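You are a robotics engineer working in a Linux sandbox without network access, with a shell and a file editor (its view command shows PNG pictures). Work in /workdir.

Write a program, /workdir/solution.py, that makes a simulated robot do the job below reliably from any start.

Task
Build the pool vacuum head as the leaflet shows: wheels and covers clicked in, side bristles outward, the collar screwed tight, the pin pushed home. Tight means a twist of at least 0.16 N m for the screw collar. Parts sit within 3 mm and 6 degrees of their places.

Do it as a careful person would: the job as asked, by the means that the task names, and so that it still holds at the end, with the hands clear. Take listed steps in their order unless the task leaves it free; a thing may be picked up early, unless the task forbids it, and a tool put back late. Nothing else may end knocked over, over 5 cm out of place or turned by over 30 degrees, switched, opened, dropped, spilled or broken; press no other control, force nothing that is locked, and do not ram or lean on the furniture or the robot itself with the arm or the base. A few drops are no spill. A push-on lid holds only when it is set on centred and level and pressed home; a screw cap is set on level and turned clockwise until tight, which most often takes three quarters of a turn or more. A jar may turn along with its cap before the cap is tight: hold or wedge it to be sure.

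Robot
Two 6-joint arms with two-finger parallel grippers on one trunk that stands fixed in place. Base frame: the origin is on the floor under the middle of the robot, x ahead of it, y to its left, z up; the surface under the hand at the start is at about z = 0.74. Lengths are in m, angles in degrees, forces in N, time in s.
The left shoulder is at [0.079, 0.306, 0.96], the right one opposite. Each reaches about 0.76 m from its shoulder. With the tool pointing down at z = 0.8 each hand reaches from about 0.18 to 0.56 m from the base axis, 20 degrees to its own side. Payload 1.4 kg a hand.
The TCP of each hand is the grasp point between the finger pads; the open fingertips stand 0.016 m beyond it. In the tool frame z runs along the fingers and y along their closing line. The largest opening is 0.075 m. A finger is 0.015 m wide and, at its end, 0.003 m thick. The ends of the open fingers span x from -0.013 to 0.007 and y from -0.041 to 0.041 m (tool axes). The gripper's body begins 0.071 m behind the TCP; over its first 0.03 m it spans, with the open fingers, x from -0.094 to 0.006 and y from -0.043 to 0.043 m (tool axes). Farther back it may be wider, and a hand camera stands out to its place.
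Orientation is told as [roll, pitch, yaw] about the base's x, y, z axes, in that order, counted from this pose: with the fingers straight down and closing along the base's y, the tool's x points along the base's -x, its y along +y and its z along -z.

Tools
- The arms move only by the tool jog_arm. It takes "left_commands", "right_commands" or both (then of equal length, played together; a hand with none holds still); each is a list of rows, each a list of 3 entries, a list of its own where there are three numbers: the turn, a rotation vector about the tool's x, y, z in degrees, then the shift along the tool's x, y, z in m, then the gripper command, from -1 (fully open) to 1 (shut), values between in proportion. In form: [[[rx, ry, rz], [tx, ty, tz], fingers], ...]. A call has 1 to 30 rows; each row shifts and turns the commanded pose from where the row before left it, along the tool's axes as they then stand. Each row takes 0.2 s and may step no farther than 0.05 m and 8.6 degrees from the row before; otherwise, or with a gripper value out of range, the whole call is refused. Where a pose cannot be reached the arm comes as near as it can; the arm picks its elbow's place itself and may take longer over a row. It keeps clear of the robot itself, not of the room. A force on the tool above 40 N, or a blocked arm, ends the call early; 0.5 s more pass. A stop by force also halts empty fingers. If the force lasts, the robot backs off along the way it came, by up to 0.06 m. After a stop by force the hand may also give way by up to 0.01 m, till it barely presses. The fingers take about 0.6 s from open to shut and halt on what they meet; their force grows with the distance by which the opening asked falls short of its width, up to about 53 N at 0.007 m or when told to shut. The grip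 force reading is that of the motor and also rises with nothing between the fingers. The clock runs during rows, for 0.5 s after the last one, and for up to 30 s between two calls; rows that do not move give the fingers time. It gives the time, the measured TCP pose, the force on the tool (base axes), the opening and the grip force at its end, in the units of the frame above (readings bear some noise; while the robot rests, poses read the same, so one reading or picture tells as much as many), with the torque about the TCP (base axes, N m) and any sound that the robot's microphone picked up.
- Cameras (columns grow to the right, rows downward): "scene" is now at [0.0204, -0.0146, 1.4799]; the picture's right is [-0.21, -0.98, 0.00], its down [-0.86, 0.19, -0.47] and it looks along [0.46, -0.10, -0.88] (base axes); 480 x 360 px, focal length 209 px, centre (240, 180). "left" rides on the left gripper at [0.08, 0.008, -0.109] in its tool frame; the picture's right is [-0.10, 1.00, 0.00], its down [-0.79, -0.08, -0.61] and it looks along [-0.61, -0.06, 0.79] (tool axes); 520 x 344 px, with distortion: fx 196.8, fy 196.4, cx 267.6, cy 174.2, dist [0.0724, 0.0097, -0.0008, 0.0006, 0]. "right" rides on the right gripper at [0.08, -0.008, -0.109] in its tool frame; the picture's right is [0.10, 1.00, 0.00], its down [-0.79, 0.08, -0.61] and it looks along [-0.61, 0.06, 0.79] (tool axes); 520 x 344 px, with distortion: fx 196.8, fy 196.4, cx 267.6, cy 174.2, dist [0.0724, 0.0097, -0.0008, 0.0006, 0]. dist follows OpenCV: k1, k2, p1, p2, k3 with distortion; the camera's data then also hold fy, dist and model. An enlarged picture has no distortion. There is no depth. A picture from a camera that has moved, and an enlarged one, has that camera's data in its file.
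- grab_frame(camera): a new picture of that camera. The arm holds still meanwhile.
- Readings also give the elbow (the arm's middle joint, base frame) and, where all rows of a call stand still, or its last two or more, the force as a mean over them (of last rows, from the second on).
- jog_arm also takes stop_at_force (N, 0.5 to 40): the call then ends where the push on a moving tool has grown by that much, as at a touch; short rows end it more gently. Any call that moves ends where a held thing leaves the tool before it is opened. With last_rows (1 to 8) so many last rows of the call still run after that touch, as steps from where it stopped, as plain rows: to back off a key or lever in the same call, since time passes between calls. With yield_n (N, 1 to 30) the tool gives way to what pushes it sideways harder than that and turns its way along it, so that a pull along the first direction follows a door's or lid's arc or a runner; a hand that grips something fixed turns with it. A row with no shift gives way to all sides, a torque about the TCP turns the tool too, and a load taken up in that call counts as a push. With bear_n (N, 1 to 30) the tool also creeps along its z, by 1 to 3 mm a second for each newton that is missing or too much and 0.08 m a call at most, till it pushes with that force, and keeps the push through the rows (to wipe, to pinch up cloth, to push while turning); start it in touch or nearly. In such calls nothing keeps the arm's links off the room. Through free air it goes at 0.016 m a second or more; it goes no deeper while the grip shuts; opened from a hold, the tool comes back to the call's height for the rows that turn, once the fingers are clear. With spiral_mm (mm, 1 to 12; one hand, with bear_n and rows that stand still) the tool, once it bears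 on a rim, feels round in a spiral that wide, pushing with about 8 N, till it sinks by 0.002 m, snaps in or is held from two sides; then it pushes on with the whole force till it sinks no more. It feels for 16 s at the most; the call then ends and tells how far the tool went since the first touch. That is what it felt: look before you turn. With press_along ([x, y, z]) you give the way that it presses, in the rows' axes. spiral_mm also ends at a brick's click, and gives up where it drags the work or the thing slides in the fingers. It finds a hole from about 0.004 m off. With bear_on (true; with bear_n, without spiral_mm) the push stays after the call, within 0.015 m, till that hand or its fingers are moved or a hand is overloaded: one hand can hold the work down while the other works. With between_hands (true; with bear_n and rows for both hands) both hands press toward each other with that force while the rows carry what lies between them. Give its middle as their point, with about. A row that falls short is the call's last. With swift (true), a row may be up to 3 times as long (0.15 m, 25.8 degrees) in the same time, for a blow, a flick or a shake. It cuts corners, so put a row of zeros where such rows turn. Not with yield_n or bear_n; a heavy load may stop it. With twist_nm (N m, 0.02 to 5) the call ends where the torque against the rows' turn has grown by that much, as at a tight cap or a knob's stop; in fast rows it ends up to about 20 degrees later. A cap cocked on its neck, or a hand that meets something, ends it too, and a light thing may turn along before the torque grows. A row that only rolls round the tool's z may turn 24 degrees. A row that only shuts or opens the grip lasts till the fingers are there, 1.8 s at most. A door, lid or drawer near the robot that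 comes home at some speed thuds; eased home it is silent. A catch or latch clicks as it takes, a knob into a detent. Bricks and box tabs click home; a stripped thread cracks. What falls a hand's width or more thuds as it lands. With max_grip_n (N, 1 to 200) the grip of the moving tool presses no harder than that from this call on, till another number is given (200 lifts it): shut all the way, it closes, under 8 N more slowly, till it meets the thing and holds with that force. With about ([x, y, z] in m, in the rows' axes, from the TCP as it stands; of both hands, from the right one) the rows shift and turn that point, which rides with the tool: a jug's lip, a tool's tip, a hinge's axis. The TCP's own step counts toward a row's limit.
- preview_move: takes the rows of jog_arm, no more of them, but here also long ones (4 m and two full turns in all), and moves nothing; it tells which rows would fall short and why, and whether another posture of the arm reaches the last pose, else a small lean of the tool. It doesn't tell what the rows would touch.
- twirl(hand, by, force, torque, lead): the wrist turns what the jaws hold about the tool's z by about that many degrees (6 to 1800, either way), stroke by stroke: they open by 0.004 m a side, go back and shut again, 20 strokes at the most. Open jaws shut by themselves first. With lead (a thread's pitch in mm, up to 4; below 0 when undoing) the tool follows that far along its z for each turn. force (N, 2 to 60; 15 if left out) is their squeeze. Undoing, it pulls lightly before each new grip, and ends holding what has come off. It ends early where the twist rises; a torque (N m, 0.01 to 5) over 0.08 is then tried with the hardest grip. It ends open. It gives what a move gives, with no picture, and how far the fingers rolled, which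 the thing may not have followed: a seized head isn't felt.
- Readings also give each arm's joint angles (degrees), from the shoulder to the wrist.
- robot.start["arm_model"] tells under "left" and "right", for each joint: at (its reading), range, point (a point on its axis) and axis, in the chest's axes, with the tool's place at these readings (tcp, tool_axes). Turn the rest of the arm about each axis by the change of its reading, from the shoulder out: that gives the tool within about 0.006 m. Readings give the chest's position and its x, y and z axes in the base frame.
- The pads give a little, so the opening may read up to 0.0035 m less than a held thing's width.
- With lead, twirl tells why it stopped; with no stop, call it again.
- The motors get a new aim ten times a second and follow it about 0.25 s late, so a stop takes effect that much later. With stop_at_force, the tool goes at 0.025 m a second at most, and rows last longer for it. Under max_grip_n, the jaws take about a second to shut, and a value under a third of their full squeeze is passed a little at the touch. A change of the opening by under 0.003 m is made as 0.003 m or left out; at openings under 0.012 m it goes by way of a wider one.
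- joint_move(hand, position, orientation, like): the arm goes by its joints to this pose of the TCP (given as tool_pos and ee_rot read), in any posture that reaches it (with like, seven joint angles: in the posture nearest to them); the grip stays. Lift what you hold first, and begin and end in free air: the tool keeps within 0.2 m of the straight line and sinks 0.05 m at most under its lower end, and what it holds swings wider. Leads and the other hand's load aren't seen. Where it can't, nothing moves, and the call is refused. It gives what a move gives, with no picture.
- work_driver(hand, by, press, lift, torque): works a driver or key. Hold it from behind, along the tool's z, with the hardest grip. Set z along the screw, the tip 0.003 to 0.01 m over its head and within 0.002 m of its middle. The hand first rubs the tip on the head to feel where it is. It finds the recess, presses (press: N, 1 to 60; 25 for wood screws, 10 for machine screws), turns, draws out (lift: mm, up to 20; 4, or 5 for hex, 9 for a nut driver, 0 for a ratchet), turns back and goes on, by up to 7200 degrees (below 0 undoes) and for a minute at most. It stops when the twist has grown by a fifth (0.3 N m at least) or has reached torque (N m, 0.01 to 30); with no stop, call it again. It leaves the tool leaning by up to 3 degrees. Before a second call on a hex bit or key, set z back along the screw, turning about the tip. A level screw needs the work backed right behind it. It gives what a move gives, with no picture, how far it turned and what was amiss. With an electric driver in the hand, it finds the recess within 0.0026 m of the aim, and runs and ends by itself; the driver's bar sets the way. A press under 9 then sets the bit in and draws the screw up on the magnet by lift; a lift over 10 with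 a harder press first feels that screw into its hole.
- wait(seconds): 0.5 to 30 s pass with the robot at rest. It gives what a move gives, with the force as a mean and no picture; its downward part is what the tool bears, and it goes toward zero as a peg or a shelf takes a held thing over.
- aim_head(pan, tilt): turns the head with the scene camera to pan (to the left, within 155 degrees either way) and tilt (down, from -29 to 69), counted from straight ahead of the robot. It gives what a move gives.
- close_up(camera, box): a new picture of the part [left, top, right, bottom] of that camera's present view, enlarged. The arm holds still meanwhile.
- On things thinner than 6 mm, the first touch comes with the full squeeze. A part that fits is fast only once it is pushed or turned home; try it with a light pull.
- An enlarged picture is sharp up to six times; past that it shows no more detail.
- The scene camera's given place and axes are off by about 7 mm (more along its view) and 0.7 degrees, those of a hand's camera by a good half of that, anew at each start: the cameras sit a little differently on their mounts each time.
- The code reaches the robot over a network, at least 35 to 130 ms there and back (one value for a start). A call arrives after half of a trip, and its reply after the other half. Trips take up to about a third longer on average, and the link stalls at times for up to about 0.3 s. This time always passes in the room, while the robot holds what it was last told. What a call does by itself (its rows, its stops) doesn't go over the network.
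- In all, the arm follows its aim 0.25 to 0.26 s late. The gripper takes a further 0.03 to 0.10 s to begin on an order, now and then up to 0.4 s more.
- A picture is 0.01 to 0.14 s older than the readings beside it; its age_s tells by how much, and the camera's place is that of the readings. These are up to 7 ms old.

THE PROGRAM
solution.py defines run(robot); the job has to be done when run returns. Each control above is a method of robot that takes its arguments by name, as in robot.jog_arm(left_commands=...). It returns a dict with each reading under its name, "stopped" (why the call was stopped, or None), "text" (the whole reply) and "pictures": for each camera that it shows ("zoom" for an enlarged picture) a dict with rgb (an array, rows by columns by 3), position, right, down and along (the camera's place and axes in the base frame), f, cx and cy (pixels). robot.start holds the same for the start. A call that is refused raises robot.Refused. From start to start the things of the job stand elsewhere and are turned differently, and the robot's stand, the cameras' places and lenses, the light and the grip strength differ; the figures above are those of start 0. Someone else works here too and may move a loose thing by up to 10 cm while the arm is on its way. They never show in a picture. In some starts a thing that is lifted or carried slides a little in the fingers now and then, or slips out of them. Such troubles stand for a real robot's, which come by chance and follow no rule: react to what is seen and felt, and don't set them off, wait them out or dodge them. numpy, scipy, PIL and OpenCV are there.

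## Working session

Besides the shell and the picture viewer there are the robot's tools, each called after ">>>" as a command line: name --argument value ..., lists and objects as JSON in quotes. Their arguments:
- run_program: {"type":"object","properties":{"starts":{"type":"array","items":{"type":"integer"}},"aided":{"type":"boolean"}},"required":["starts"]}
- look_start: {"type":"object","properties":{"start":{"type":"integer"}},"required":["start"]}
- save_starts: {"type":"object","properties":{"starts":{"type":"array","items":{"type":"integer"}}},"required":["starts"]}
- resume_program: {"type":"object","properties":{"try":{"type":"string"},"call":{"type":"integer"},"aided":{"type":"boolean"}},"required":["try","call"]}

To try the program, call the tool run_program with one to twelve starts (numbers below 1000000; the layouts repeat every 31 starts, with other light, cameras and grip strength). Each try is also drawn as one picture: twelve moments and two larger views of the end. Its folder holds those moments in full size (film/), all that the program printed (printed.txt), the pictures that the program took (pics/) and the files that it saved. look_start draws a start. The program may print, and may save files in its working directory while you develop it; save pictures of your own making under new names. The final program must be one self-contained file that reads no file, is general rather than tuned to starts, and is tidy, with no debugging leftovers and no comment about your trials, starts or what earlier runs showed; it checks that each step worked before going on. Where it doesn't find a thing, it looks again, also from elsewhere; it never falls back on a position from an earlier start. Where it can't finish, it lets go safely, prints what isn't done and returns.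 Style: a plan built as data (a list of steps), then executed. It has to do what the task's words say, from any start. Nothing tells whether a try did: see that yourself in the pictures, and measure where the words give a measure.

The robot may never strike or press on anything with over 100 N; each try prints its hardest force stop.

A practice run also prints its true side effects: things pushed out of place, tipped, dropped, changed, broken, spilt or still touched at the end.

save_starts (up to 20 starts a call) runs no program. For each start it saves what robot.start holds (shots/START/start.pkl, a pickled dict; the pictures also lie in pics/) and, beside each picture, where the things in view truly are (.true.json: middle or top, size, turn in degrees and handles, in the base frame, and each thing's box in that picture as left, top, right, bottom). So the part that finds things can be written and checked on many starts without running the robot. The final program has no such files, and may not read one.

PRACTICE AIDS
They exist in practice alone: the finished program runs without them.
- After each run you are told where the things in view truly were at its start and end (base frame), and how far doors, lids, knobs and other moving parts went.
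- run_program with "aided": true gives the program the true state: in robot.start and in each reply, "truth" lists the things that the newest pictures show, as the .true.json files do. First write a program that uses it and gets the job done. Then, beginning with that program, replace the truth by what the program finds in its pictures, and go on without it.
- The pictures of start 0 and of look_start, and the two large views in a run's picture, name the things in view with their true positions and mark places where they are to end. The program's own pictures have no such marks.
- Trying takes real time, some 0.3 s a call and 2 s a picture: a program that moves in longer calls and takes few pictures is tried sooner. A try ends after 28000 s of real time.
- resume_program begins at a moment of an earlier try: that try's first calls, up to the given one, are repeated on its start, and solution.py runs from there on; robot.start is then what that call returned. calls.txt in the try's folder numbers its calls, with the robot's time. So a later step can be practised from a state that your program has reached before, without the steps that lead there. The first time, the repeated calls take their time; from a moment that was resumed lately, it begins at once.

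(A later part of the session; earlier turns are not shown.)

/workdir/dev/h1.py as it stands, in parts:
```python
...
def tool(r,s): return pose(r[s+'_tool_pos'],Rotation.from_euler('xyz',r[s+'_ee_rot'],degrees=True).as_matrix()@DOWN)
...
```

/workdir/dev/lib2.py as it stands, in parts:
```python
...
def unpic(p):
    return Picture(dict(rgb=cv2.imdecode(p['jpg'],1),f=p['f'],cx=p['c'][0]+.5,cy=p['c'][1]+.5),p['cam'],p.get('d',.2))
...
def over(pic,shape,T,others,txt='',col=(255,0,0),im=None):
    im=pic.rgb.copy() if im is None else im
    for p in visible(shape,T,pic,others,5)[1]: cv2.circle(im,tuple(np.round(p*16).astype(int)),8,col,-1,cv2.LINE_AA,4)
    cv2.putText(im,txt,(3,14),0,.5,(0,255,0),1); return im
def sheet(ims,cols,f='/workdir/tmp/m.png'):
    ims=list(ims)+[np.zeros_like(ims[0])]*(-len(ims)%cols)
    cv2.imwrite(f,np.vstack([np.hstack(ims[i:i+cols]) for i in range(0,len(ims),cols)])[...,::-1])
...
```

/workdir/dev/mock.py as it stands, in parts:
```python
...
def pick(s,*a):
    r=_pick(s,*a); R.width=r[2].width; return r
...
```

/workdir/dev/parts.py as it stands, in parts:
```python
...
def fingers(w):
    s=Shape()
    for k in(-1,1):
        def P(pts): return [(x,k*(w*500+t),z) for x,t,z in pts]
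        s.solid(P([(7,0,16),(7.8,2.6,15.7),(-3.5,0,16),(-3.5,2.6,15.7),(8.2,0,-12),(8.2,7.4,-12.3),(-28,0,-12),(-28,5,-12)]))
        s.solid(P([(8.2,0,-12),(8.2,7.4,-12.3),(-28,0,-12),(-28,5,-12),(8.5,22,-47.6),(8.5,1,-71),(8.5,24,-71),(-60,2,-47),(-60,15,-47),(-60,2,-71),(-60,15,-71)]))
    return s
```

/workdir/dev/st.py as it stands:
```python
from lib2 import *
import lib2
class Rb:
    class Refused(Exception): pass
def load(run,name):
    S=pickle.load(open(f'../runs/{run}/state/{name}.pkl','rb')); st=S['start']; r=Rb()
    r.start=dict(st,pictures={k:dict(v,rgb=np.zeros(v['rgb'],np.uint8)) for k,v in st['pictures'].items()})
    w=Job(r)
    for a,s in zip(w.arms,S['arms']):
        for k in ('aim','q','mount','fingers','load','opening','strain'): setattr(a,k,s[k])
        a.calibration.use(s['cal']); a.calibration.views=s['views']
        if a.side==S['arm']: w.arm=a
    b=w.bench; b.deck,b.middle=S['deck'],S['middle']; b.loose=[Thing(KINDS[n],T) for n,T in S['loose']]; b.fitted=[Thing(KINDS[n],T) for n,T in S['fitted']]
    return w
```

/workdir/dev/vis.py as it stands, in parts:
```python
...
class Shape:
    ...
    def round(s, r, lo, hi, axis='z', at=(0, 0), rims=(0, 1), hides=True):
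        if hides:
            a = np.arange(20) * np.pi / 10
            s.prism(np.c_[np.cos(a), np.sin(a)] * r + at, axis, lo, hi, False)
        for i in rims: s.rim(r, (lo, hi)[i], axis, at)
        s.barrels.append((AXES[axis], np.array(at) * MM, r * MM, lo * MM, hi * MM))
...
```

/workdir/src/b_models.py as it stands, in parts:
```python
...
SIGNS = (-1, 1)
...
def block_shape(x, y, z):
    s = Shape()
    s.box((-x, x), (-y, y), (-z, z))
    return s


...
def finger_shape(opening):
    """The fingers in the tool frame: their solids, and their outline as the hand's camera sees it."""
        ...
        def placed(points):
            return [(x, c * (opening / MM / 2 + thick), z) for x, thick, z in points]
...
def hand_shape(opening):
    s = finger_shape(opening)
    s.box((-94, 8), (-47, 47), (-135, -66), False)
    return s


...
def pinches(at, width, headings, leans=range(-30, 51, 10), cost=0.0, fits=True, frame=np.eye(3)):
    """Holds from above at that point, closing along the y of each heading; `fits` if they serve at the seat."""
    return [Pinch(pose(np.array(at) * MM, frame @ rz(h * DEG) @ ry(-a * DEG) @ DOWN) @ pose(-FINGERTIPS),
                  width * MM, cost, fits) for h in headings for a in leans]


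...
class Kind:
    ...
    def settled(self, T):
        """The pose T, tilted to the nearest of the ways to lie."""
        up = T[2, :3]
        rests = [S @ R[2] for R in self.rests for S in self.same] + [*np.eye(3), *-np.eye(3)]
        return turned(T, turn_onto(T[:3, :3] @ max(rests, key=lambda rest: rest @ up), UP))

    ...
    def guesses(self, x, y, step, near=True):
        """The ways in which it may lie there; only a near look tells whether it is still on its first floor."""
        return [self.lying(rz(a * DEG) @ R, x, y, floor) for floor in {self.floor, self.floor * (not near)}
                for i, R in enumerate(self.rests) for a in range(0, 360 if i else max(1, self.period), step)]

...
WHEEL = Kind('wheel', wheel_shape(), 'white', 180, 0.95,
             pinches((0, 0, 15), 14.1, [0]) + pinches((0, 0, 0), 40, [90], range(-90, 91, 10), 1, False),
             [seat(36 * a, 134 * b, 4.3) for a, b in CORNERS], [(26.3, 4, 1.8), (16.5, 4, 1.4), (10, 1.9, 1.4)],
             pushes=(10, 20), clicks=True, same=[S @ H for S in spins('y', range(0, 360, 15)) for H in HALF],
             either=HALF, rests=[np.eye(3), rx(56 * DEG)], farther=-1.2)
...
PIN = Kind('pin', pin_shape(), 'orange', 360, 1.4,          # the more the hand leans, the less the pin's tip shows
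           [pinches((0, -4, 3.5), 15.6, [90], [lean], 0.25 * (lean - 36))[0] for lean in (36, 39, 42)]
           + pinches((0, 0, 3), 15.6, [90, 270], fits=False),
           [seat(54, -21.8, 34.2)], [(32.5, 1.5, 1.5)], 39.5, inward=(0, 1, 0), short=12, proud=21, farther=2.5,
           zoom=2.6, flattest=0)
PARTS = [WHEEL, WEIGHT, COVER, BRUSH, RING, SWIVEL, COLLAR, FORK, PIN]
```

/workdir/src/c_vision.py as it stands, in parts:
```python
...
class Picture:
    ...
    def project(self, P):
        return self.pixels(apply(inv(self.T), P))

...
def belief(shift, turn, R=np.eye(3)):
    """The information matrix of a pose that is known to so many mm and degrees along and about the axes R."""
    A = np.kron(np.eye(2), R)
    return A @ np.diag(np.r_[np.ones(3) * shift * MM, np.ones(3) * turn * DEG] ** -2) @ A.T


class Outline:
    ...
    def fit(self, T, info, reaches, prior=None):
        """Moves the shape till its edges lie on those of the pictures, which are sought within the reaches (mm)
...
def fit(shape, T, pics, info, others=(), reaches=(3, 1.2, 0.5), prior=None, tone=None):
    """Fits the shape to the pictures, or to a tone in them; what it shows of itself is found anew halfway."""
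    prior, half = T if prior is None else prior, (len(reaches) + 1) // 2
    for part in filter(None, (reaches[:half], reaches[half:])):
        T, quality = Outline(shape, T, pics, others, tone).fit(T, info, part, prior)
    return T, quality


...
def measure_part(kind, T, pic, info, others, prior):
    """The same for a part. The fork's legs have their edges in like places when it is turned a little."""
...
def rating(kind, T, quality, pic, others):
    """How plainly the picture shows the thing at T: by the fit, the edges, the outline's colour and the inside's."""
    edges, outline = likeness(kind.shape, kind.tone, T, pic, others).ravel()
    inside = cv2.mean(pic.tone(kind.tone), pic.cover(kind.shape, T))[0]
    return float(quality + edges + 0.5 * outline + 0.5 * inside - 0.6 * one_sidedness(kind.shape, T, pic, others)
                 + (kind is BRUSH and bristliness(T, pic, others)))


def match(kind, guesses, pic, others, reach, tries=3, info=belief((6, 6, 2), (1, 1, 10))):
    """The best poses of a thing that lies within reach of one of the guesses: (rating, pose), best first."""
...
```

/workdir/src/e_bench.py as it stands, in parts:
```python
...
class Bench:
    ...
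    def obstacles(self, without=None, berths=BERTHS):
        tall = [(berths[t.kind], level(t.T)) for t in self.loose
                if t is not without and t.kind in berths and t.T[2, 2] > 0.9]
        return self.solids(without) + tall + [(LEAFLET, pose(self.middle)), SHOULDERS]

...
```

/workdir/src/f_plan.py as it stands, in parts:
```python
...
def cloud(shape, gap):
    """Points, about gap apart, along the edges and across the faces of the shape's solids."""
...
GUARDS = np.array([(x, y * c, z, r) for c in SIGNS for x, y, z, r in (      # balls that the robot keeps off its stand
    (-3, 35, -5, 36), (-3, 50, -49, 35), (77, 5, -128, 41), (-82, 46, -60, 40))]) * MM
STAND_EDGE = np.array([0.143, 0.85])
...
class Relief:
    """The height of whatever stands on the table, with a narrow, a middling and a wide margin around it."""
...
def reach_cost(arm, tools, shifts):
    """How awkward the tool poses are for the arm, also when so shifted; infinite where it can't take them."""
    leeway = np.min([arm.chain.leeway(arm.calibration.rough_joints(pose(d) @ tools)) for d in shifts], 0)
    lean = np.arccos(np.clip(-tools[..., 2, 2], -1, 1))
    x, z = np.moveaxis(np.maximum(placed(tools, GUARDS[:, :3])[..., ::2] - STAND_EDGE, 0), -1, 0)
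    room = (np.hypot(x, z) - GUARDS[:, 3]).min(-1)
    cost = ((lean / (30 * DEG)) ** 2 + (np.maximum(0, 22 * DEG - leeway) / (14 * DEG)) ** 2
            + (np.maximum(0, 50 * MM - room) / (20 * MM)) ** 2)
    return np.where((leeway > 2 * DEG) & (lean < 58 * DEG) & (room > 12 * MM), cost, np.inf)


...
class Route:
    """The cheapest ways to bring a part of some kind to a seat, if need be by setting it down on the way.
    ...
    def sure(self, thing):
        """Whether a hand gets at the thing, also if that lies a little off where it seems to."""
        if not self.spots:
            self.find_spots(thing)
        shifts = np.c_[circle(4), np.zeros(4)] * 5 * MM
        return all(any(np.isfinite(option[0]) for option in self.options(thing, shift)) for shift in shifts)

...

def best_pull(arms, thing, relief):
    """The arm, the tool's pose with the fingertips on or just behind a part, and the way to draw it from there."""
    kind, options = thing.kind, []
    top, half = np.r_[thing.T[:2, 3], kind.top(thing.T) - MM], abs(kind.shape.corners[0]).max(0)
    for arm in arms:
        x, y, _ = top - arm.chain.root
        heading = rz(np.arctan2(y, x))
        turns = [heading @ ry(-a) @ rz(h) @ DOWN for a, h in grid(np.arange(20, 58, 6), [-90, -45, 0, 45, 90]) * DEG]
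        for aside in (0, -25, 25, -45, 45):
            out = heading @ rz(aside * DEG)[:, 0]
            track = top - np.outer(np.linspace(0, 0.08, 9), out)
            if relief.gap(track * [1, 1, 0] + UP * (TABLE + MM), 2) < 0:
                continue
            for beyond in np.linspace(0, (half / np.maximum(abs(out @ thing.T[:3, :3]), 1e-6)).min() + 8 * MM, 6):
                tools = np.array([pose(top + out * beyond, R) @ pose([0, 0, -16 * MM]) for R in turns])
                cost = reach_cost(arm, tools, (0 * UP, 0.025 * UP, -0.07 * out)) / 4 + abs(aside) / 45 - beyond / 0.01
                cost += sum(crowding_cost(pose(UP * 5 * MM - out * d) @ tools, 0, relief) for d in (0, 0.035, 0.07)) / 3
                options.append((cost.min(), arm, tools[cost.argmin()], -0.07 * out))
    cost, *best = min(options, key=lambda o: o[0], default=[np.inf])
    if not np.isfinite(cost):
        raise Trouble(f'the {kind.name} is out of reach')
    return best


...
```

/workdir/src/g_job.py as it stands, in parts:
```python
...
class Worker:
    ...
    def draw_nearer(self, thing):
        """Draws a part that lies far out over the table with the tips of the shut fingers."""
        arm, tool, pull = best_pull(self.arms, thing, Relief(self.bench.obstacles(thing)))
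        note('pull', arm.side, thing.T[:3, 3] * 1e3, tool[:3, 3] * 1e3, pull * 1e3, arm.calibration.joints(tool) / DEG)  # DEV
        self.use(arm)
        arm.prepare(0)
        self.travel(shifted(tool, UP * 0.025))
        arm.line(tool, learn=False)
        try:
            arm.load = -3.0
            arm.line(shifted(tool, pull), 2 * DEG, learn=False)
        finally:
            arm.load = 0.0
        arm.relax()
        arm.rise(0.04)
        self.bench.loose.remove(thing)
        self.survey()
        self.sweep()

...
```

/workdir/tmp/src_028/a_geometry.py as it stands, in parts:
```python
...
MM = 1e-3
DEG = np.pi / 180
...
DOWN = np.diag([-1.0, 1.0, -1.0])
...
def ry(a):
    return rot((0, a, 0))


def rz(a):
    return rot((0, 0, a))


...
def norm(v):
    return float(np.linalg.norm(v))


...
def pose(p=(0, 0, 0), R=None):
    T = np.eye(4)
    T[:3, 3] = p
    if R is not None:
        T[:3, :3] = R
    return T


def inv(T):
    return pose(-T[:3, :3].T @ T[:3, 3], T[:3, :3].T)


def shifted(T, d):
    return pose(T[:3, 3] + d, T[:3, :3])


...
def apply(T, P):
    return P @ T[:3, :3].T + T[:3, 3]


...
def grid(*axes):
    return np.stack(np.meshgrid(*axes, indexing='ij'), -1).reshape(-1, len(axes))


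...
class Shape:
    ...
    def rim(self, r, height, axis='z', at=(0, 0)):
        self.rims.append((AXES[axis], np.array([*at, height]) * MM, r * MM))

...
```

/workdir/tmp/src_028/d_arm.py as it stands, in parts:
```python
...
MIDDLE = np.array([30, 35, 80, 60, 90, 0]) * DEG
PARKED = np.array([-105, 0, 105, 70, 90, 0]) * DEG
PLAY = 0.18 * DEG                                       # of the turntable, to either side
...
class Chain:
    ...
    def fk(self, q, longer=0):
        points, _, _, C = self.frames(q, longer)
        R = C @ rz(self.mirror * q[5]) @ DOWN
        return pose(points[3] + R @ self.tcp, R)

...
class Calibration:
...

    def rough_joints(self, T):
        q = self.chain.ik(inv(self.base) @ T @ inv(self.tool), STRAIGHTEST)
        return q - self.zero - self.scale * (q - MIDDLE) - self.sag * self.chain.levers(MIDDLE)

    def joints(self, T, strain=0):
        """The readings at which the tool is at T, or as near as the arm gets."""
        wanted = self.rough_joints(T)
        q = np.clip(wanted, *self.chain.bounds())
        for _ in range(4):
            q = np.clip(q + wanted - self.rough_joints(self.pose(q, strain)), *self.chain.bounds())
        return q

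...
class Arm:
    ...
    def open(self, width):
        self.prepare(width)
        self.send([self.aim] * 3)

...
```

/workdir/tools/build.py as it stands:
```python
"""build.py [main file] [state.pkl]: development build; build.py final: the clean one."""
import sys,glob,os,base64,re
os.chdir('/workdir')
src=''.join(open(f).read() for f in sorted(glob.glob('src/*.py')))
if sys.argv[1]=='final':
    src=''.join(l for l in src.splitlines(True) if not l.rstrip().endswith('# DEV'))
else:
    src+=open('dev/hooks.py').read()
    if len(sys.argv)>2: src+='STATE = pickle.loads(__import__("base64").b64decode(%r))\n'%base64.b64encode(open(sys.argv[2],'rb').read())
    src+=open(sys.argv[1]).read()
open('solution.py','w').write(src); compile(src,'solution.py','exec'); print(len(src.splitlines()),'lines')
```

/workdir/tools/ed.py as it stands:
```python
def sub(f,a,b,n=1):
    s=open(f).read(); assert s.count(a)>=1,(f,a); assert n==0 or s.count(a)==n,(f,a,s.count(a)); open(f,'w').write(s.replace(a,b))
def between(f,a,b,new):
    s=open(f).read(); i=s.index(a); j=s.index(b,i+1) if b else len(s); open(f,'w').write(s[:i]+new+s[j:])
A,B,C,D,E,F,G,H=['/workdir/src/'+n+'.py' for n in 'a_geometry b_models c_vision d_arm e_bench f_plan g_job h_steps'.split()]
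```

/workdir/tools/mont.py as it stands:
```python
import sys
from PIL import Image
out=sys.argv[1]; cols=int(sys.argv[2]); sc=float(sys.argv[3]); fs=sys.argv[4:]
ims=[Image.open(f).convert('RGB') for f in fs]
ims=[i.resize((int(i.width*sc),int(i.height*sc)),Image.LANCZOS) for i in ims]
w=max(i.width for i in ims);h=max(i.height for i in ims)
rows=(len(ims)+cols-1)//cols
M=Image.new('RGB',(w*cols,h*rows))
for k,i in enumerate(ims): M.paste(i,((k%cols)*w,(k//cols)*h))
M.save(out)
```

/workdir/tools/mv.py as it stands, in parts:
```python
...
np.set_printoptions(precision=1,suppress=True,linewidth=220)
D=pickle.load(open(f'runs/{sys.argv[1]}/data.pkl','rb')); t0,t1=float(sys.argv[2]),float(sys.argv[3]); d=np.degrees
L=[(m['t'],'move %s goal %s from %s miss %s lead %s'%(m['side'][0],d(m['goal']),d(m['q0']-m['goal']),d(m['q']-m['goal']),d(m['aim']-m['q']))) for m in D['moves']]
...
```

```bash
cd /workdir/tools; cat > /tmp/e91.py <<'EOF'
from ed import *
sub(D,'''    def rough_joints(self, T):''','''    def bias(self):
        """By how much the tool is off its read place when the arm is drawn in."""
        return (self.pose(DRAWN_IN) - self.chain.fk(DRAWN_IN))[:3, 3]

    def rough_joints(self, T):''')
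sub(D,'''PARKED = np''','''DRAWN_IN = np.array([15, 25, 130, 35, 90, 0]) * DEG
PARKED = np''')
sub(F,'''    x, z = np.moveaxis(np.maximum(placed(tools, GUARDS[:, :3])[..., ::2] - STAND_EDGE, 0), -1, 0)
    room = (np.hypot(x, z) - GUARDS[:, 3]).min(-1)
''','''    guards = placed(tools, GUARDS[:, :3]) - arm.calibration.bias()
    room = (np.linalg.norm(np.maximum(guards[..., ::2] - STAND_EDGE, 0), axis=-1) - GUARDS[:, 3]).min(-1)
''')
EOF
PYTHONPATH=. python /tmp/e91.py; cd ../dev;  (OMP_NUM_THREADS=1 timeout 550 python mock.py 29 21 23 25 20 22 > /tmp/m1.txt 2>&1 & OMP_NUM_THREADS=1 timeout 550 python mock.py 24 26 27 28 30 > /tmp/m2.txt 2>&1; wait); cat /tmp/m1.txt /tmp/m2.txt
```

```text
29 missing []     TROUBLE Trouble('the pin is out of reach') 
    TROUBLE Trouble('the pin is out of reach') 
    TROUBLE Trouble('the pin is out of reach') 
    TROUBLE Trouble('the pin is out of reach') 
    TROUBLE Trouble('the pin is out of reach') 
    TROUBLE Trouble('the pin is out of reach') 
    TROUBLE Trouble('the pin is out of reach') 
    TROUBLE Trouble('the pin is out of reach') 
    TROUBLE Trouble('the pin is out of reach') 
    TROUBLE Trouble('the pin is out of reach') 
29 FAILED fit the pin Trouble('the pin is out of reach')
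29 calls 513 time 1345 cpu 48 relays wheel wheel weight cover fork-leeway[25, 35, 37]
21 missing [] 21 calls 511 time 1329 cpu 28 relays brush ASIDE(468,-538) cover fork-leeway[19, 29, 31] pin pinview[10, -142, 214]
23 missing [] 23 calls 514 time 1330 cpu 30 relays wheel cover fork-leeway[26, 35, 38] pinview[8, -128, 221]
25 missing [] 25 calls 550 time 1412 cpu 29 relays wheel brush brush collar fork-leeway[34, 43, 44] pinview[10, -142, 214]
20 missing [] 20 calls 525 time 1385 cpu 31 relays wheel wheel weight cover fork-leeway[26, 35, 38] pinview[8, -128, 221]
22 missing [] 22 calls 505 time 1307 cpu 29 relays wheel fork-leeway[20, 30, 32] pin pinview[10, -143, 214]
24 missing [] 24 calls 596 time 1536 cpu 44 relays wheel wheel wheel wheel weight weight brush brush fork-leeway[13, 25, 27] pinview[9, -143, 214]
26 missing [] 26 calls 497 time 1283 cpu 25 relays cover fork-leeway[37, 46, 48] pinview[10, -142, 214]
27 missing [] 27 calls 597 time 1550 cpu 41 relays wheel wheel wheel weight cover PULL-cover cover fork-leeway[23, 33, 35] pin pinview[10, -143, 215]
28 missing [] 28 calls 546 time 1441 cpu 31 relays wheel wheel weight cover fork-leeway[24, 34, 36] pinview[8, -129, 220]
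30 missing [] 30 calls 551 time 1413 cpu 42 relays wheel wheel wheel weight brush fork-leeway[23, 33, 35] pinview[9, -143, 214]
```

```bash
cd /workdir/tools; cat > /tmp/e92.py <<'EOF'
from ed import *
sub(B,'''           + pinches((0, 0, 3), 15.6, [90, 270], fits=False),
''','''           + pinches((0, 0, 3), 15.6, [90, 270], fits=False)
           + pinches((0, 27, 0), 7.9, [90], (-20, -10, 0, 10, 20, 30), 3, False)
           + pinches((0, 27, 0), 7.9, [270], (10, 20, 30), 3, False),
''')
between(F,'def best_pull','        for aside in','''def best_pull(arms, thing, relief):
    """The arm, the tool's pose with the fingertips on or just behind a part, and the way to draw it from there:
    toward the arm, or away from the robot's stand if it lies close to that."""
    kind, options = thing.kind, []
    top, half = np.r_[thing.T[:2, 3], kind.top(thing.T) - MM], abs(kind.shape.corners[0]).max(0)
    for arm in arms:
        x, y, _ = top - arm.chain.root
        heading = rz(np.arctan2(y, x) if top[0] > 0.3 else np.pi)
        turns = [heading @ ry(-a) @ rz(h) @ DOWN for a, h in grid(np.arange(20, 58, 6), np.arange(0, 360, 45)) * DEG]
''')
sub(F,'for aside in (0, -25, 25, -45, 45):','for aside in (0, -25, 25, -45, 45, -70, 70):')
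sub(G,'"""Draws a part that lies far out over the table with the tips of the shut fingers."""','"""Draws a part that lies out of reach over the table with the tips of the shut fingers."""')
EOF
PYTHONPATH=. python /tmp/e92.py; cd ../dev; cat > /tmp/r7.py <<'EOF'
from st import *
P=cloud(block_shape(7.8,9.7,7.8),1*MM)
for h in PIN.pinches:
    if h.width<.01:
        f=finger_shape(h.width); Q=apply(inv(h.tool),P)
        d=min(np.max(Q@E[:,:3].T+E[:,3],1).min() for E in f.planes)
        low=min(apply(h.tool,c)[:,2].min() for c in f.corners)
        print(h.tool[:3,2],h.tool[:3,0],'gap to head %.1f'%(d*1e3),'lowest %.1f'%(low*1e3+7.8))
w=load('028_start29','00'); b=w.bench
th=[t for t in b.loose if t.kind is PIN][0]; b.loose=[th]
for d in ((0,0),(4,0),(-4,0),(-10,0),(-20,0)):
    T=th.T; th.T=shifted(T,np.r_[d,0]*MM)
    r=Route(b,w.arms,PIN,PIN.seats[0]); c,arm,hold,tool=r.pick(th); print(d,c,arm.side,hold.width,tool[:3,2],tool[:3,0],arm.calibration.joints(tool)/DEG,r.sure(th))
    try: a,t,p=best_pull(w.arms,th,Relief(b.obstacles(th))); print('  pull',a.side,t[:3,3],t[:3,2],p)
    except Trouble as e: print('  ',e)
    th.T=T
EOF
PYTHONPATH=.:$PYTHONPATH python /tmp/r7.py
```

```text
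[-0.   -0.34 -0.94] [-0.   -0.94  0.34] gap to head 7.8 lowest 1.4
[-0.   -0.17 -0.98] [-0.   -0.98  0.17] gap to head 9.5 lowest 2.0
[ 0.  0. -1.] [-0. -1.  0.] gap to head 10.8 lowest 2.8
[ 0.    0.17 -0.98] [-0.   -0.98 -0.17] gap to head 9.2 lowest 1.9
[ 0.    0.34 -0.94] [-0.   -0.94 -0.34] gap to head 7.0 lowest 1.2
[ 0.    0.5  -0.87] [-0.   -0.87 -0.5 ] gap to head 4.5 lowest 0.6
[ 0.   -0.17 -0.98] [-0.    0.98 -0.17] gap to head 3.5 lowest 1.9
[ 0.   -0.34 -0.94] [-0.    0.94 -0.34] gap to head 6.1 lowest 1.2
[ 0.   -0.5  -0.87] [-0.    0.87 -0.5 ] gap to head 8.2 lowest 0.6
(0, 0) 15.943743690979588 right 0.0079 [-0.23  0.26 -0.94] [-0.62  0.7   0.34] [ 13.2   24.39 144.34  18.37  72.81  60.48] True
  pull right [ 0.19 -0.14  0.77] [-0.34 -0.   -0.94] [ 0.05 -0.05 -0.  ]
(4, 0) 15.394822683429107 right 0.0079 [-0.23  0.26 -0.94] [-0.62  0.7   0.34] [ 12.98  24.88 143.36  18.93  72.85  60.26] True
  pull right [ 0.2  -0.14  0.77] [-0.34 -0.   -0.94] [ 0.05 -0.05 -0.  ]
(-4, 0) 16.572666918661326 right 0.0079 [-0.23  0.26 -0.94] [-0.62  0.7   0.34] [ 13.43  23.9  145.32  17.81  72.76  60.72] False
  pull right [ 0.19 -0.14  0.77] [-0.44 -0.   -0.9 ] [ 0.05 -0.05 -0.  ]
(-10, 0) inf left 0.0156 [ 0.39 -0.44 -0.81] [-0.53  0.61 -0.59] [ 76.87  39.58 108.3    0.03 103.84  26.94] False
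  pull right [ 0.18 -0.14  0.77] [-0.44 -0.   -0.9 ] [ 0.05 -0.05 -0.  ]
(-20, 0) inf left 0.0156 [ 0.39 -0.44 -0.81] [-0.53  0.61 -0.59] [ 78.25  39.26 108.8    0.2  104.57  28.17] False
  pull right [ 0.18 -0.15  0.77] [-0.44 -0.   -0.9 ] [ 0.05 -0.05 -0.  ]
```

```bash
cd /workdir/tools; cat > /tmp/e93.py <<'EOF'
from ed import *
sub(B,'(0, 27, 0), 7.9','(0, 27, 1), 7.9',2)
EOF
PYTHONPATH=. python /tmp/e93.py; cd ..; grep -n "fit 6[4-9]\|fit 7[0-2]\|TROUBLE" runs/028_start24/log.txt | head -30; python tools/mont.py tmp/m.png 3 1 runs/028_start24/ov/06[5-9]_* runs/028_start24/ov/070_*; grep -c "wheel is not where" runs/02[5678]_*/log.txt | grep -v ":0"
```

```text
77: 171   359 TROUBLE Lost('the wheel is not where it was') 
115: 256   514    fit 65 held wheel 0.67 [ 492.1 -157.9  760.6]
119: 266   542    fit 66 inspect wheel [0.77, 0.23] [685.2 253.2 761.8]
120: 270   546    fit 67 inspect wheel [1.43, 0.53] [688.2 251.6 761.3]
121: 274   551    fit 68 inspect wheel [0.74, 0.22] [685.9 250.1 760.5]
122: 274   551 TROUBLE Lost('the wheel is not where it was') 
131: 317   668    fit 69 inspect wheel [0.67, 0.22] [690.4 250.3 757.8]
132: 321   673    fit 70 inspect wheel [0.64, 0.23] [690.3 251.9 758.1]
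133: 321   673 TROUBLE Lost('the wheel is not where it was') 
147: 390   851    fit 71 fallen wheel 0.15 [489.1 112.3 756.7]
148: 390   851    fit 72 fallen wheel 0.15 [489.1 112.3 756.7]
476: 951  1813 TROUBLE Trouble('the cover is out of reach') 
479: 963  1839 TROUBLE Trouble('the cover is out of reach') 
482: 975  1865 TROUBLE Trouble('the cover is out of reach') 
485: 987  1891 TROUBLE Trouble('the cover is out of reach') 
488: 999  1917 TROUBLE Trouble('the cover is out of reach') 
491:1011  1943 TROUBLE Trouble('the cover is out of reach') 
494:1023  1969 TROUBLE Trouble('the cover is out of reach') 
546:1118  2138 TROUBLE Trouble('the brush is out of reach') 
769:1501  2872 TROUBLE Lost('the fork is not where it was') 
runs/026_start156/log.txt:1
runs/027_start187/log.txt:1
runs/027_start190/log.txt:1
runs/027_start191/log.txt:1
runs/027_start194/log.txt:1
runs/027_start196/log.txt:1
runs/027_start198/log.txt:1
runs/027_start202/log.txt:1
runs/027_start205/log.txt:1
runs/028_start20/log.txt:1
runs/028_start24/log.txt:3
runs/028_start25/log.txt:2
```

View /workdir/tmp/m.png

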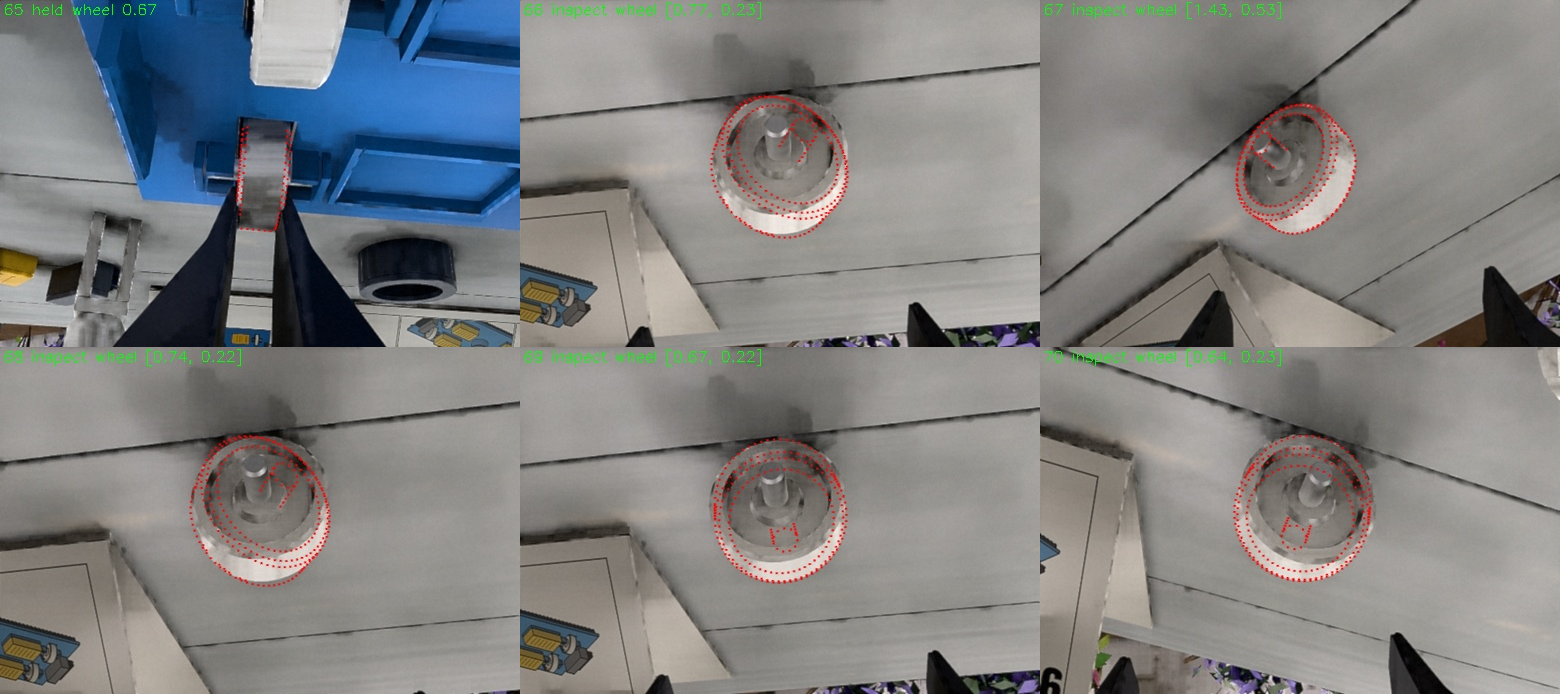

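```bash
cd /workdir/dev; cat > /tmp/w1.py <<'EOF'
from lib2 import *
if os.environ.get('HUB'):
    for c in SIGNS: WHEEL.shape.rim(float(os.environ['HUB']),7.06*c,'y')
ims=[]; n=0; t0=time.time(); sc=[]
for run in sorted(glob.glob('../runs/028_*')+glob.glob('../runs/027_*')):
    for f in pickle.load(open(run+'/data.pkl','rb'))['fits']:
        if f['stage']=='inspect' and f['name']=='wheel' and f['q'][0]<1.1:
            pic=unpic(f); others=[(hand_shape(f['w']),f['tool'])]; kind=WHEEL; n+=1
            poses=[T for _,T in match(kind,kind.guesses(*f['T'][:2,3],12),pic,others,.008,4)]
            info=belief((5,5,3),(4,4,8)); found=[]
            for T in poses+[f['T']]:
                T,q=fit(kind.shape,T,[pic],info,others,(4,2,1,.6),kind.settled(T)); found.append((rating(kind,T,q,pic,others),T))
            T=max(found,key=lambda f:f[0])[1]; T,q=measure_part(kind,T,pic,info,others,kind.settled(T)); s=rating(kind,T,q,pic,others)
            d=np.degrees(np.arccos(min(1,abs(T[:3,1]@f['T'][:3,1]))))
            print(run[8:],f['n'],np.round(f['q'],2),'->',np.round([s,q],2),'axis change %.0f'%d)
            if d>8 or q<.3:
                im=over(pic,kind.shape,T,others,'%s %d'%(run[-6:],f['n'])); u=pic.project(T[:3,3]).astype(int); u=np.clip(u,110,pic.size-110)
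                im=im[u[1]-110:u[1]+110,u[0]-110:u[0]+110].copy(); cv2.putText(im,'%s %d %.2f>%.2f'%(run[-3:],f['n'],f['q'][0],s),(3,14),0,.5,(0,160,0),1); ims.append(im)
print(n,(time.time()-t0)/n); sheet(ims[:28],7)
EOF
PYTHONPATH=.:$PYTHONPATH python /tmp/w1.py
```

```text
027_start187 49 [0.66 0.19] -> [0.24 0.24] axis change 0
027_start189 71 [0.94 0.41] -> [0.95 0.42] axis change 0
027_start190 25 [0.23 0.08] -> [-0.39  0.08] axis change 2
027_start190 65 [0.97 0.49] -> [1.01 0.52] axis change 0
027_start190 81 [1.06 0.49] -> [1.07 0.5 ] axis change 0
027_start191 82 [0.88 0.23] -> [0.31 0.22] axis change 0
027_start191 84 [1.02 0.42] -> [0.43 0.42] axis change 0
027_start191 85 [0.95 0.39] -> [0.45 0.31] axis change 45
027_start191 86 [0.58 0.27] -> [0.02 0.3 ] axis change 0
027_start194 25 [0.19 0.08] -> [-0.35  0.1 ] axis change 9
027_start194 62 [0.97 0.42] -> [1.   0.43] axis change 0
027_start196 30 [0.36 0.15] -> [-0.18  0.17] axis change 4
027_start196 36 [1.03 0.47] -> [1.03 0.47] axis change 0
027_start196 56 [0.81 0.32] -> [0.98 0.42] axis change 2
027_start196 57 [1.09 0.53] -> [1.09 0.53] axis change 0
027_start196 96 [0.98 0.44] -> [0.99 0.44] axis change 0
027_start196 97 [1.01 0.47] -> [0.99 0.47] axis change 0
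027_start198 40 [1.07 0.49] -> [0.71 0.28] axis change 3
027_start198 41 [0.55 0.19] -> [0.44 0.41] axis change 6
027_start198 42 [0.92 0.44] -> [0.75 0.41] axis change 0
027_start198 43 [0.53 0.24] -> [0.51 0.41] axis change 2
027_start202 39 [0.7  0.25] -> [0.12 0.31] axis change 0
027_start202 40 [0.99 0.4 ] -> [0.49 0.44] axis change 0
027_start202 45 [1.09 0.47] -> [0.49 0.48] axis change 0
027_start202 81 [1.1 0.5] -> [0.5  0.51] axis change 0
027_start202 82 [1.06 0.5 ] -> [0.47 0.5 ] axis change 0
027_start202 83 [1.1  0.51] -> [0.51 0.52] axis change 0
027_start202 85 [1.05 0.45] -> [0.45 0.45] axis change 0
027_start202 86 [0.95 0.4 ] -> [0.4  0.42] axis change 1
027_start205 34 [0.85 0.42] -> [0.25 0.42] axis change 0
027_start205 35 [0.85 0.4 ] -> [0.25 0.4 ] axis change 0
027_start205 36 [0.88 0.42] -> [0.31 0.43] axis change 0
027_start205 37 [0.89 0.44] -> [0.32 0.45] axis change 0
027_start205 80 [1.06 0.36] -> [0.47 0.36] axis change 0
027_start205 81 [0.97 0.42] -> [0.42 0.43] axis change 0
027_start205 82 [0.86 0.32] -> [0.58 0.45] axis change 2
027_start205 83 [0.86 0.42] -> [0.28 0.42] axis change 0
027_start205 84 [1.04 0.35] -> [0.44 0.35] axis change 0
027_start205 85 [0.87 0.42] -> [0.3  0.43] axis change 0
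027_start205 86 [0.6  0.15] -> [0.4  0.36] axis change 59
028_start20 27 [0.9  0.43] -> [0.95 0.45] axis change 1
028_start20 46 [-0.22  0.06] -> [-0.24  0.06] axis change 0
028_start20 65 [1.01 0.48] -> [1.01 0.48] axis change 0
028_start20 79 [0.76 0.22] -> [0.74 0.22] axis change 1
028_start21 82 [1.   0.41] -> [0.99 0.41] axis change 0
028_start21 83 [1.   0.45] -> [1.   0.45] axis change 0
028_start24 44 [-0.52  0.03] -> [-0.36  0.09] axis change 26
028_start24 46 [1.08 0.47] -> [1.03 0.45] axis change 0
028_start24 66 [0.77 0.23] -> [1.41 0.56] axis change 26
028_start24 68 [0.74 0.22] -> [1.37 0.54] axis change 28
028_start24 69 [0.67 0.22] -> [0.67 0.22] axis change 1
028_start24 70 [0.64 0.23] -> [0.79 0.25] axis change 9
028_start24 120 [1.09 0.53] -> [1.1  0.52] axis change 0
028_start24 125 [0.69 0.33] -> [1.14 0.55] axis change 1
028_start25 52 [0.23 0.32] -> [0.37 0.36] axis change 0
028_start25 53 [0.25 0.14] -> [0.3  0.14] axis change 69
028_start25 72 [0.99 0.45] -> [0.97 0.43] axis change 0
028_start25 73 [1.03 0.48] -> [1.05 0.49] axis change 0
028_start28 81 [0.86 0.41] -> [0.85 0.4 ] axis change 0
028_start29 43 [1.03 0.48] -> [1.04 0.48] axis change 0
028_start30 82 [1.06 0.45] -> [1.04 0.45] axis change 0
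61 0.6504740597771816
```

View /workdir/tmp/m.png

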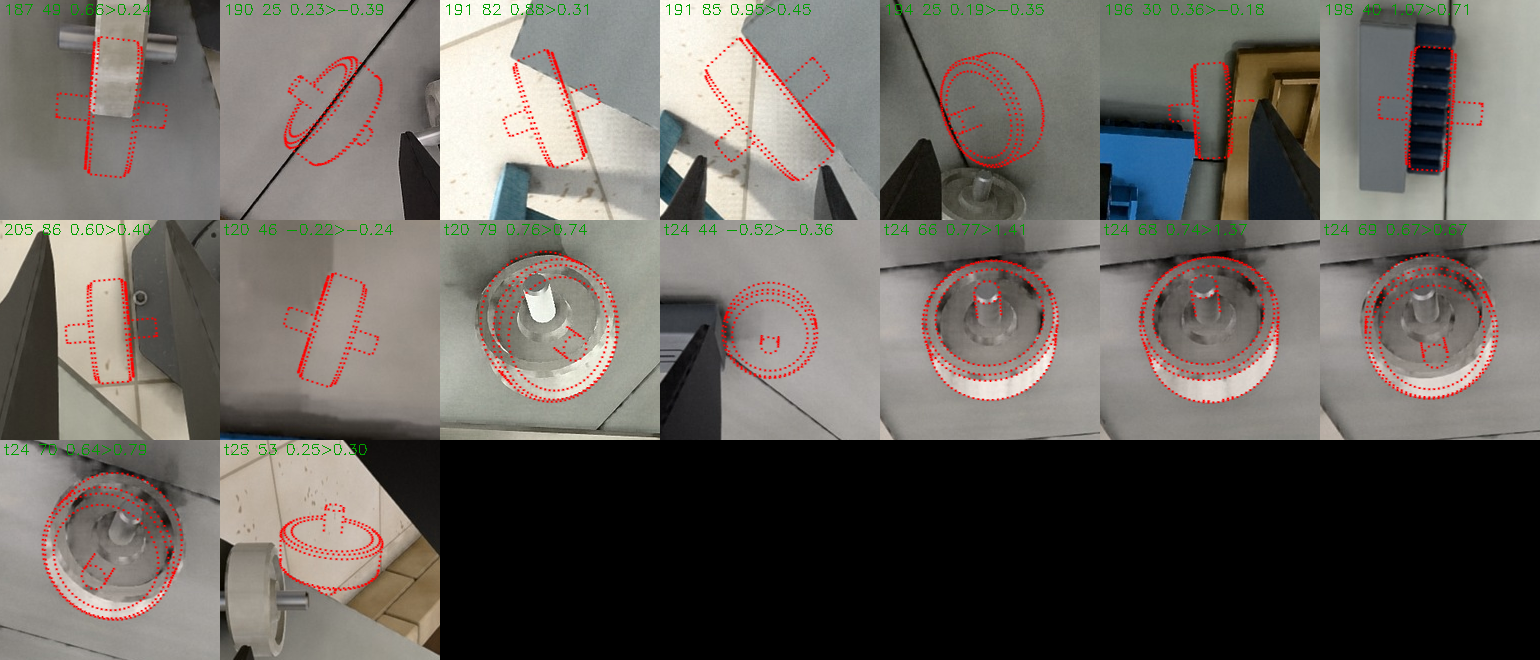

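```bash
cd /workdir/dev; cat > /tmp/w2.py <<'EOF'
from lib2 import *
if os.environ.get('HUB'):
    for c in SIGNS: WHEEL.shape.rim(float(os.environ['HUB']),7.06*c,'y')
ims=[]; kind=WHEEL
for run,ns in (('028_start20',(79,)),('028_start24',(66,68,69,70,125))):
    for f in pickle.load(open('../runs/'+run+'/data.pkl','rb'))['fits']:
        if f['n'] in ns:
            pic=unpic(f); others=[(hand_shape(f['w']),f['tool'])]; t0=time.time()
            info=belief((5,5,3),(4,4,8)); found=[]
            for G in kind.guesses(*f['T'][:2,3],20):
                T=pose(f['T'][:3,3],G[:3,:3])
                T,q=fit(kind.shape,T,[pic],info,others,(4,2,1,.6),kind.settled(T)); found.append((rating(kind,T,q,pic,others),T))
            T=max(found,key=lambda f:f[0])[1]; T,q=measure_part(kind,T,pic,info,others,kind.settled(T)); s=rating(kind,T,q,pic,others)
            print(run,f['n'],np.round(f['q'],2),'->',np.round([s,q],2),np.round(sorted([x[0] for x in found])[::-1][:5],2),T[:3,1],T[:3,3]*1e3,'%.1fs'%(time.time()-t0))
            im=over(pic,kind.shape,T,others); u=pic.project(T[:3,3]).astype(int); u=np.clip(u,110,pic.size-110)
            ims.append(cv2.resize(im[u[1]-110:u[1]+110,u[0]-110:u[0]+110],None,fx=2,fy=2))
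sheet(ims,3)
EOF
PYTHONPATH=.:$PYTHONPATH python /tmp/w2.py
```

```text
028_start20 79 [0.76 0.22] -> [1.44 0.55] [1.44 0.88 0.76 0.72 0.68] [-0.62  0.78  0.  ] [670.85 193.93 760.8 ] 0.7s
028_start24 66 [0.77 0.23] -> [1.41 0.56] [1.41 1.41 0.91 0.85 0.79] [-1.   -0.02  0.  ] [686.14 253.42 760.1 ] 0.6s
028_start24 68 [0.74 0.22] -> [1.36 0.54] [1.37 1.37 0.83 0.75 0.73] [-1.   -0.02  0.  ] [685.42 250.26 759.75] 0.6s
028_start24 69 [0.67 0.22] -> [1.35 0.54] [1.35 0.84 0.75 0.73 0.67] [-1.   -0.01  0.  ] [685.74 250.35 759.68] 0.6s
028_start24 70 [0.64 0.23] -> [1.34 0.53] [1.34 0.86 0.79 0.64 0.64] [-1.   -0.02  0.  ] [685.62 251.51 759.81] 0.6s
028_start24 125 [0.69 0.33] -> [1.14 0.55] [ 0.82  0.64  0.41 -0.25 -0.28] [-0.04  0.54  0.84] [294.56 329.2  756.28] 0.6s
```

View /workdir/tmp/m.png

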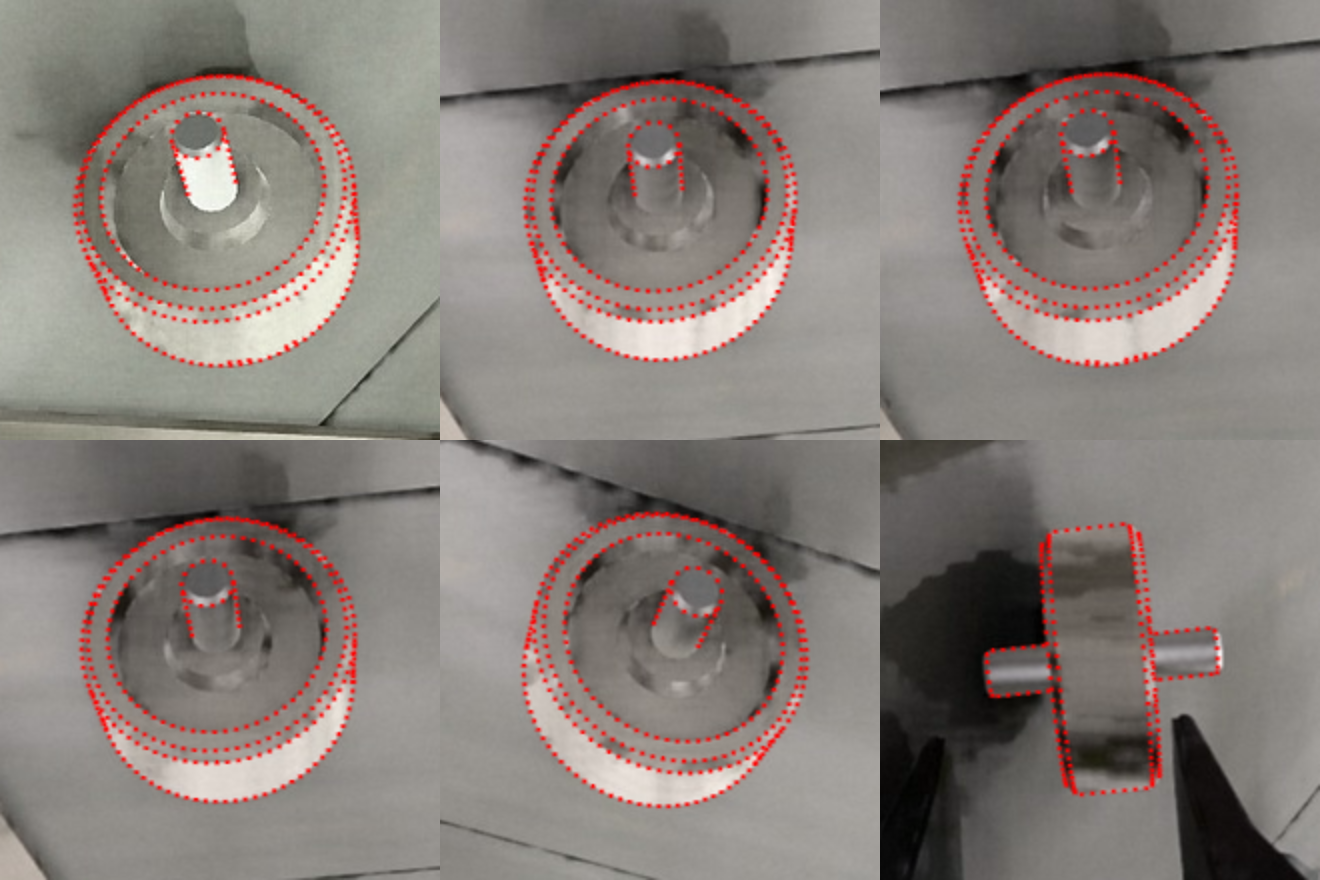

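```bash
cd /workdir/tools; cat > /tmp/e94.py <<'EOF'
from ed import *
between(E,"        info, found = belief((5, 5, 3)","        T, quality = measure_part(kind, T, close","""        info = belief((5, 5, 3), (4, 4, 8) if kind is WHEEL or thing.askew else (1, 1, 8))
        expected = (lambda T: T) if thing.askew else kind.settled

        def best_fit(starts):
            found = [fit(kind.shape, T, [close], info, others, (4, 2, 1, 0.6), expected(T)) for T in starts]
            return max(found, key=lambda f: rating(kind, *f, close, others))[0]
        T = best_fit(poses)
        if rough and kind is WHEEL:                     # its outline is much the same for many ways of its axle
            T = best_fit([T] + [pose(T[:3, 3], guess[:3, :3]) for guess in kind.guesses(0, 0, 15)])
""")
EOF
PYTHONPATH=. python /tmp/e94.py; cd ..; python tools/build.py final; awk 'length>120{print FILENAME": "FNR": "$0}' src/*.py | grep -v "# DEV$"; cat tools/smoke.py
```

```text
2612 lines
src/b_models.py: 312:               [seat(0, 0, 35.2)], [(73.5, 3, 3), (50, 1.4, 1.4)], pushes=(4,), squeeze=30, same=ROUND, short=8, proud=11)
src/c_vision.py: 140:     """For every shift within reach: how well the shape's edges, and the colour step at its outline, suit the picture."""
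src/e_bench.py: 152:         heights = {FORK: (0.02, 0.06, 0.11), SWIVEL: (0.01, 0.055)}.get(kind, [kind.lying(np.eye(3), 0, 0)[2, 3] - TABLE])
src/e_bench.py: 170:         over_deck = (abs(apply(inv(self.deck), pic.on_plane(u, UP * (TABLE + PLATE + 0.015)))[:2]) < [0.075, 0.18]).all()
src/e_bench.py: 202:                 likeness(kind.shape, kind.tone, own, pic, others)[0, 0, 0] - 0.3 + 0.008 * T[2, 2]) for own, _, pic in fits)
src/f_plan.py: 124:         self.spots, self.holds, self.rests = None, kind.pinches + kind.rolled_pinches(), [*kind.rests, *kind.attitudes()]
src/f_plan.py: 145:         return places[spread(places, 28, np.linalg.norm(places - [0.3, 0], axis=1).argmin(), 0.04)] if free.any() else []
src/f_plan.py: 182:             return cost + 0.7 * (near is not None and (near[0] is not arm or angle((inv(tool) @ near[1])[:3, :3]) > 0.26))
src/g_job.py: 182:             if near and arm is near[0] and apart(tool, near[1]) < 0.03 and angle(tool[:3, :3].T @ near[1][:3, :3]) < 0.35:
src/g_job.py: 261:         self.bench.loose.append(Thing(kind, kind.lying(T[:3, :3], *T[:2, 3], 0), askew=T[2, 2] < 0.2 and kind is not WHEEL))
src/g_job.py: 369:         arm, (tool,) = best_hold(self.arms, self.arm, [bench.deck @ pose(part.T[:3, 3])], holds, Relief(bench.obstacles()))
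"""Runs solution.py against a robot that has no controls, to catch slips of the pen."""
import runpy, pickle, os, glob, tempfile
before = set(glob.glob('/tmp/claim_*'))
g = runpy.run_path('/workdir/solution.py')
class R:
    class Refused(Exception): pass
    start = pickle.load(open('/workdir/shots/1/start.pkl', 'rb'))
    def __getattr__(s, k):
        def f(**kw): print('first call', k); raise SystemExit
        return f
os.chdir(tempfile.mkdtemp())
for _ in range(4):
    try: g['run'](R())
    except SystemExit: pass
for f in set(glob.glob('/tmp/claim_*')) - before: os.remove(f)
```

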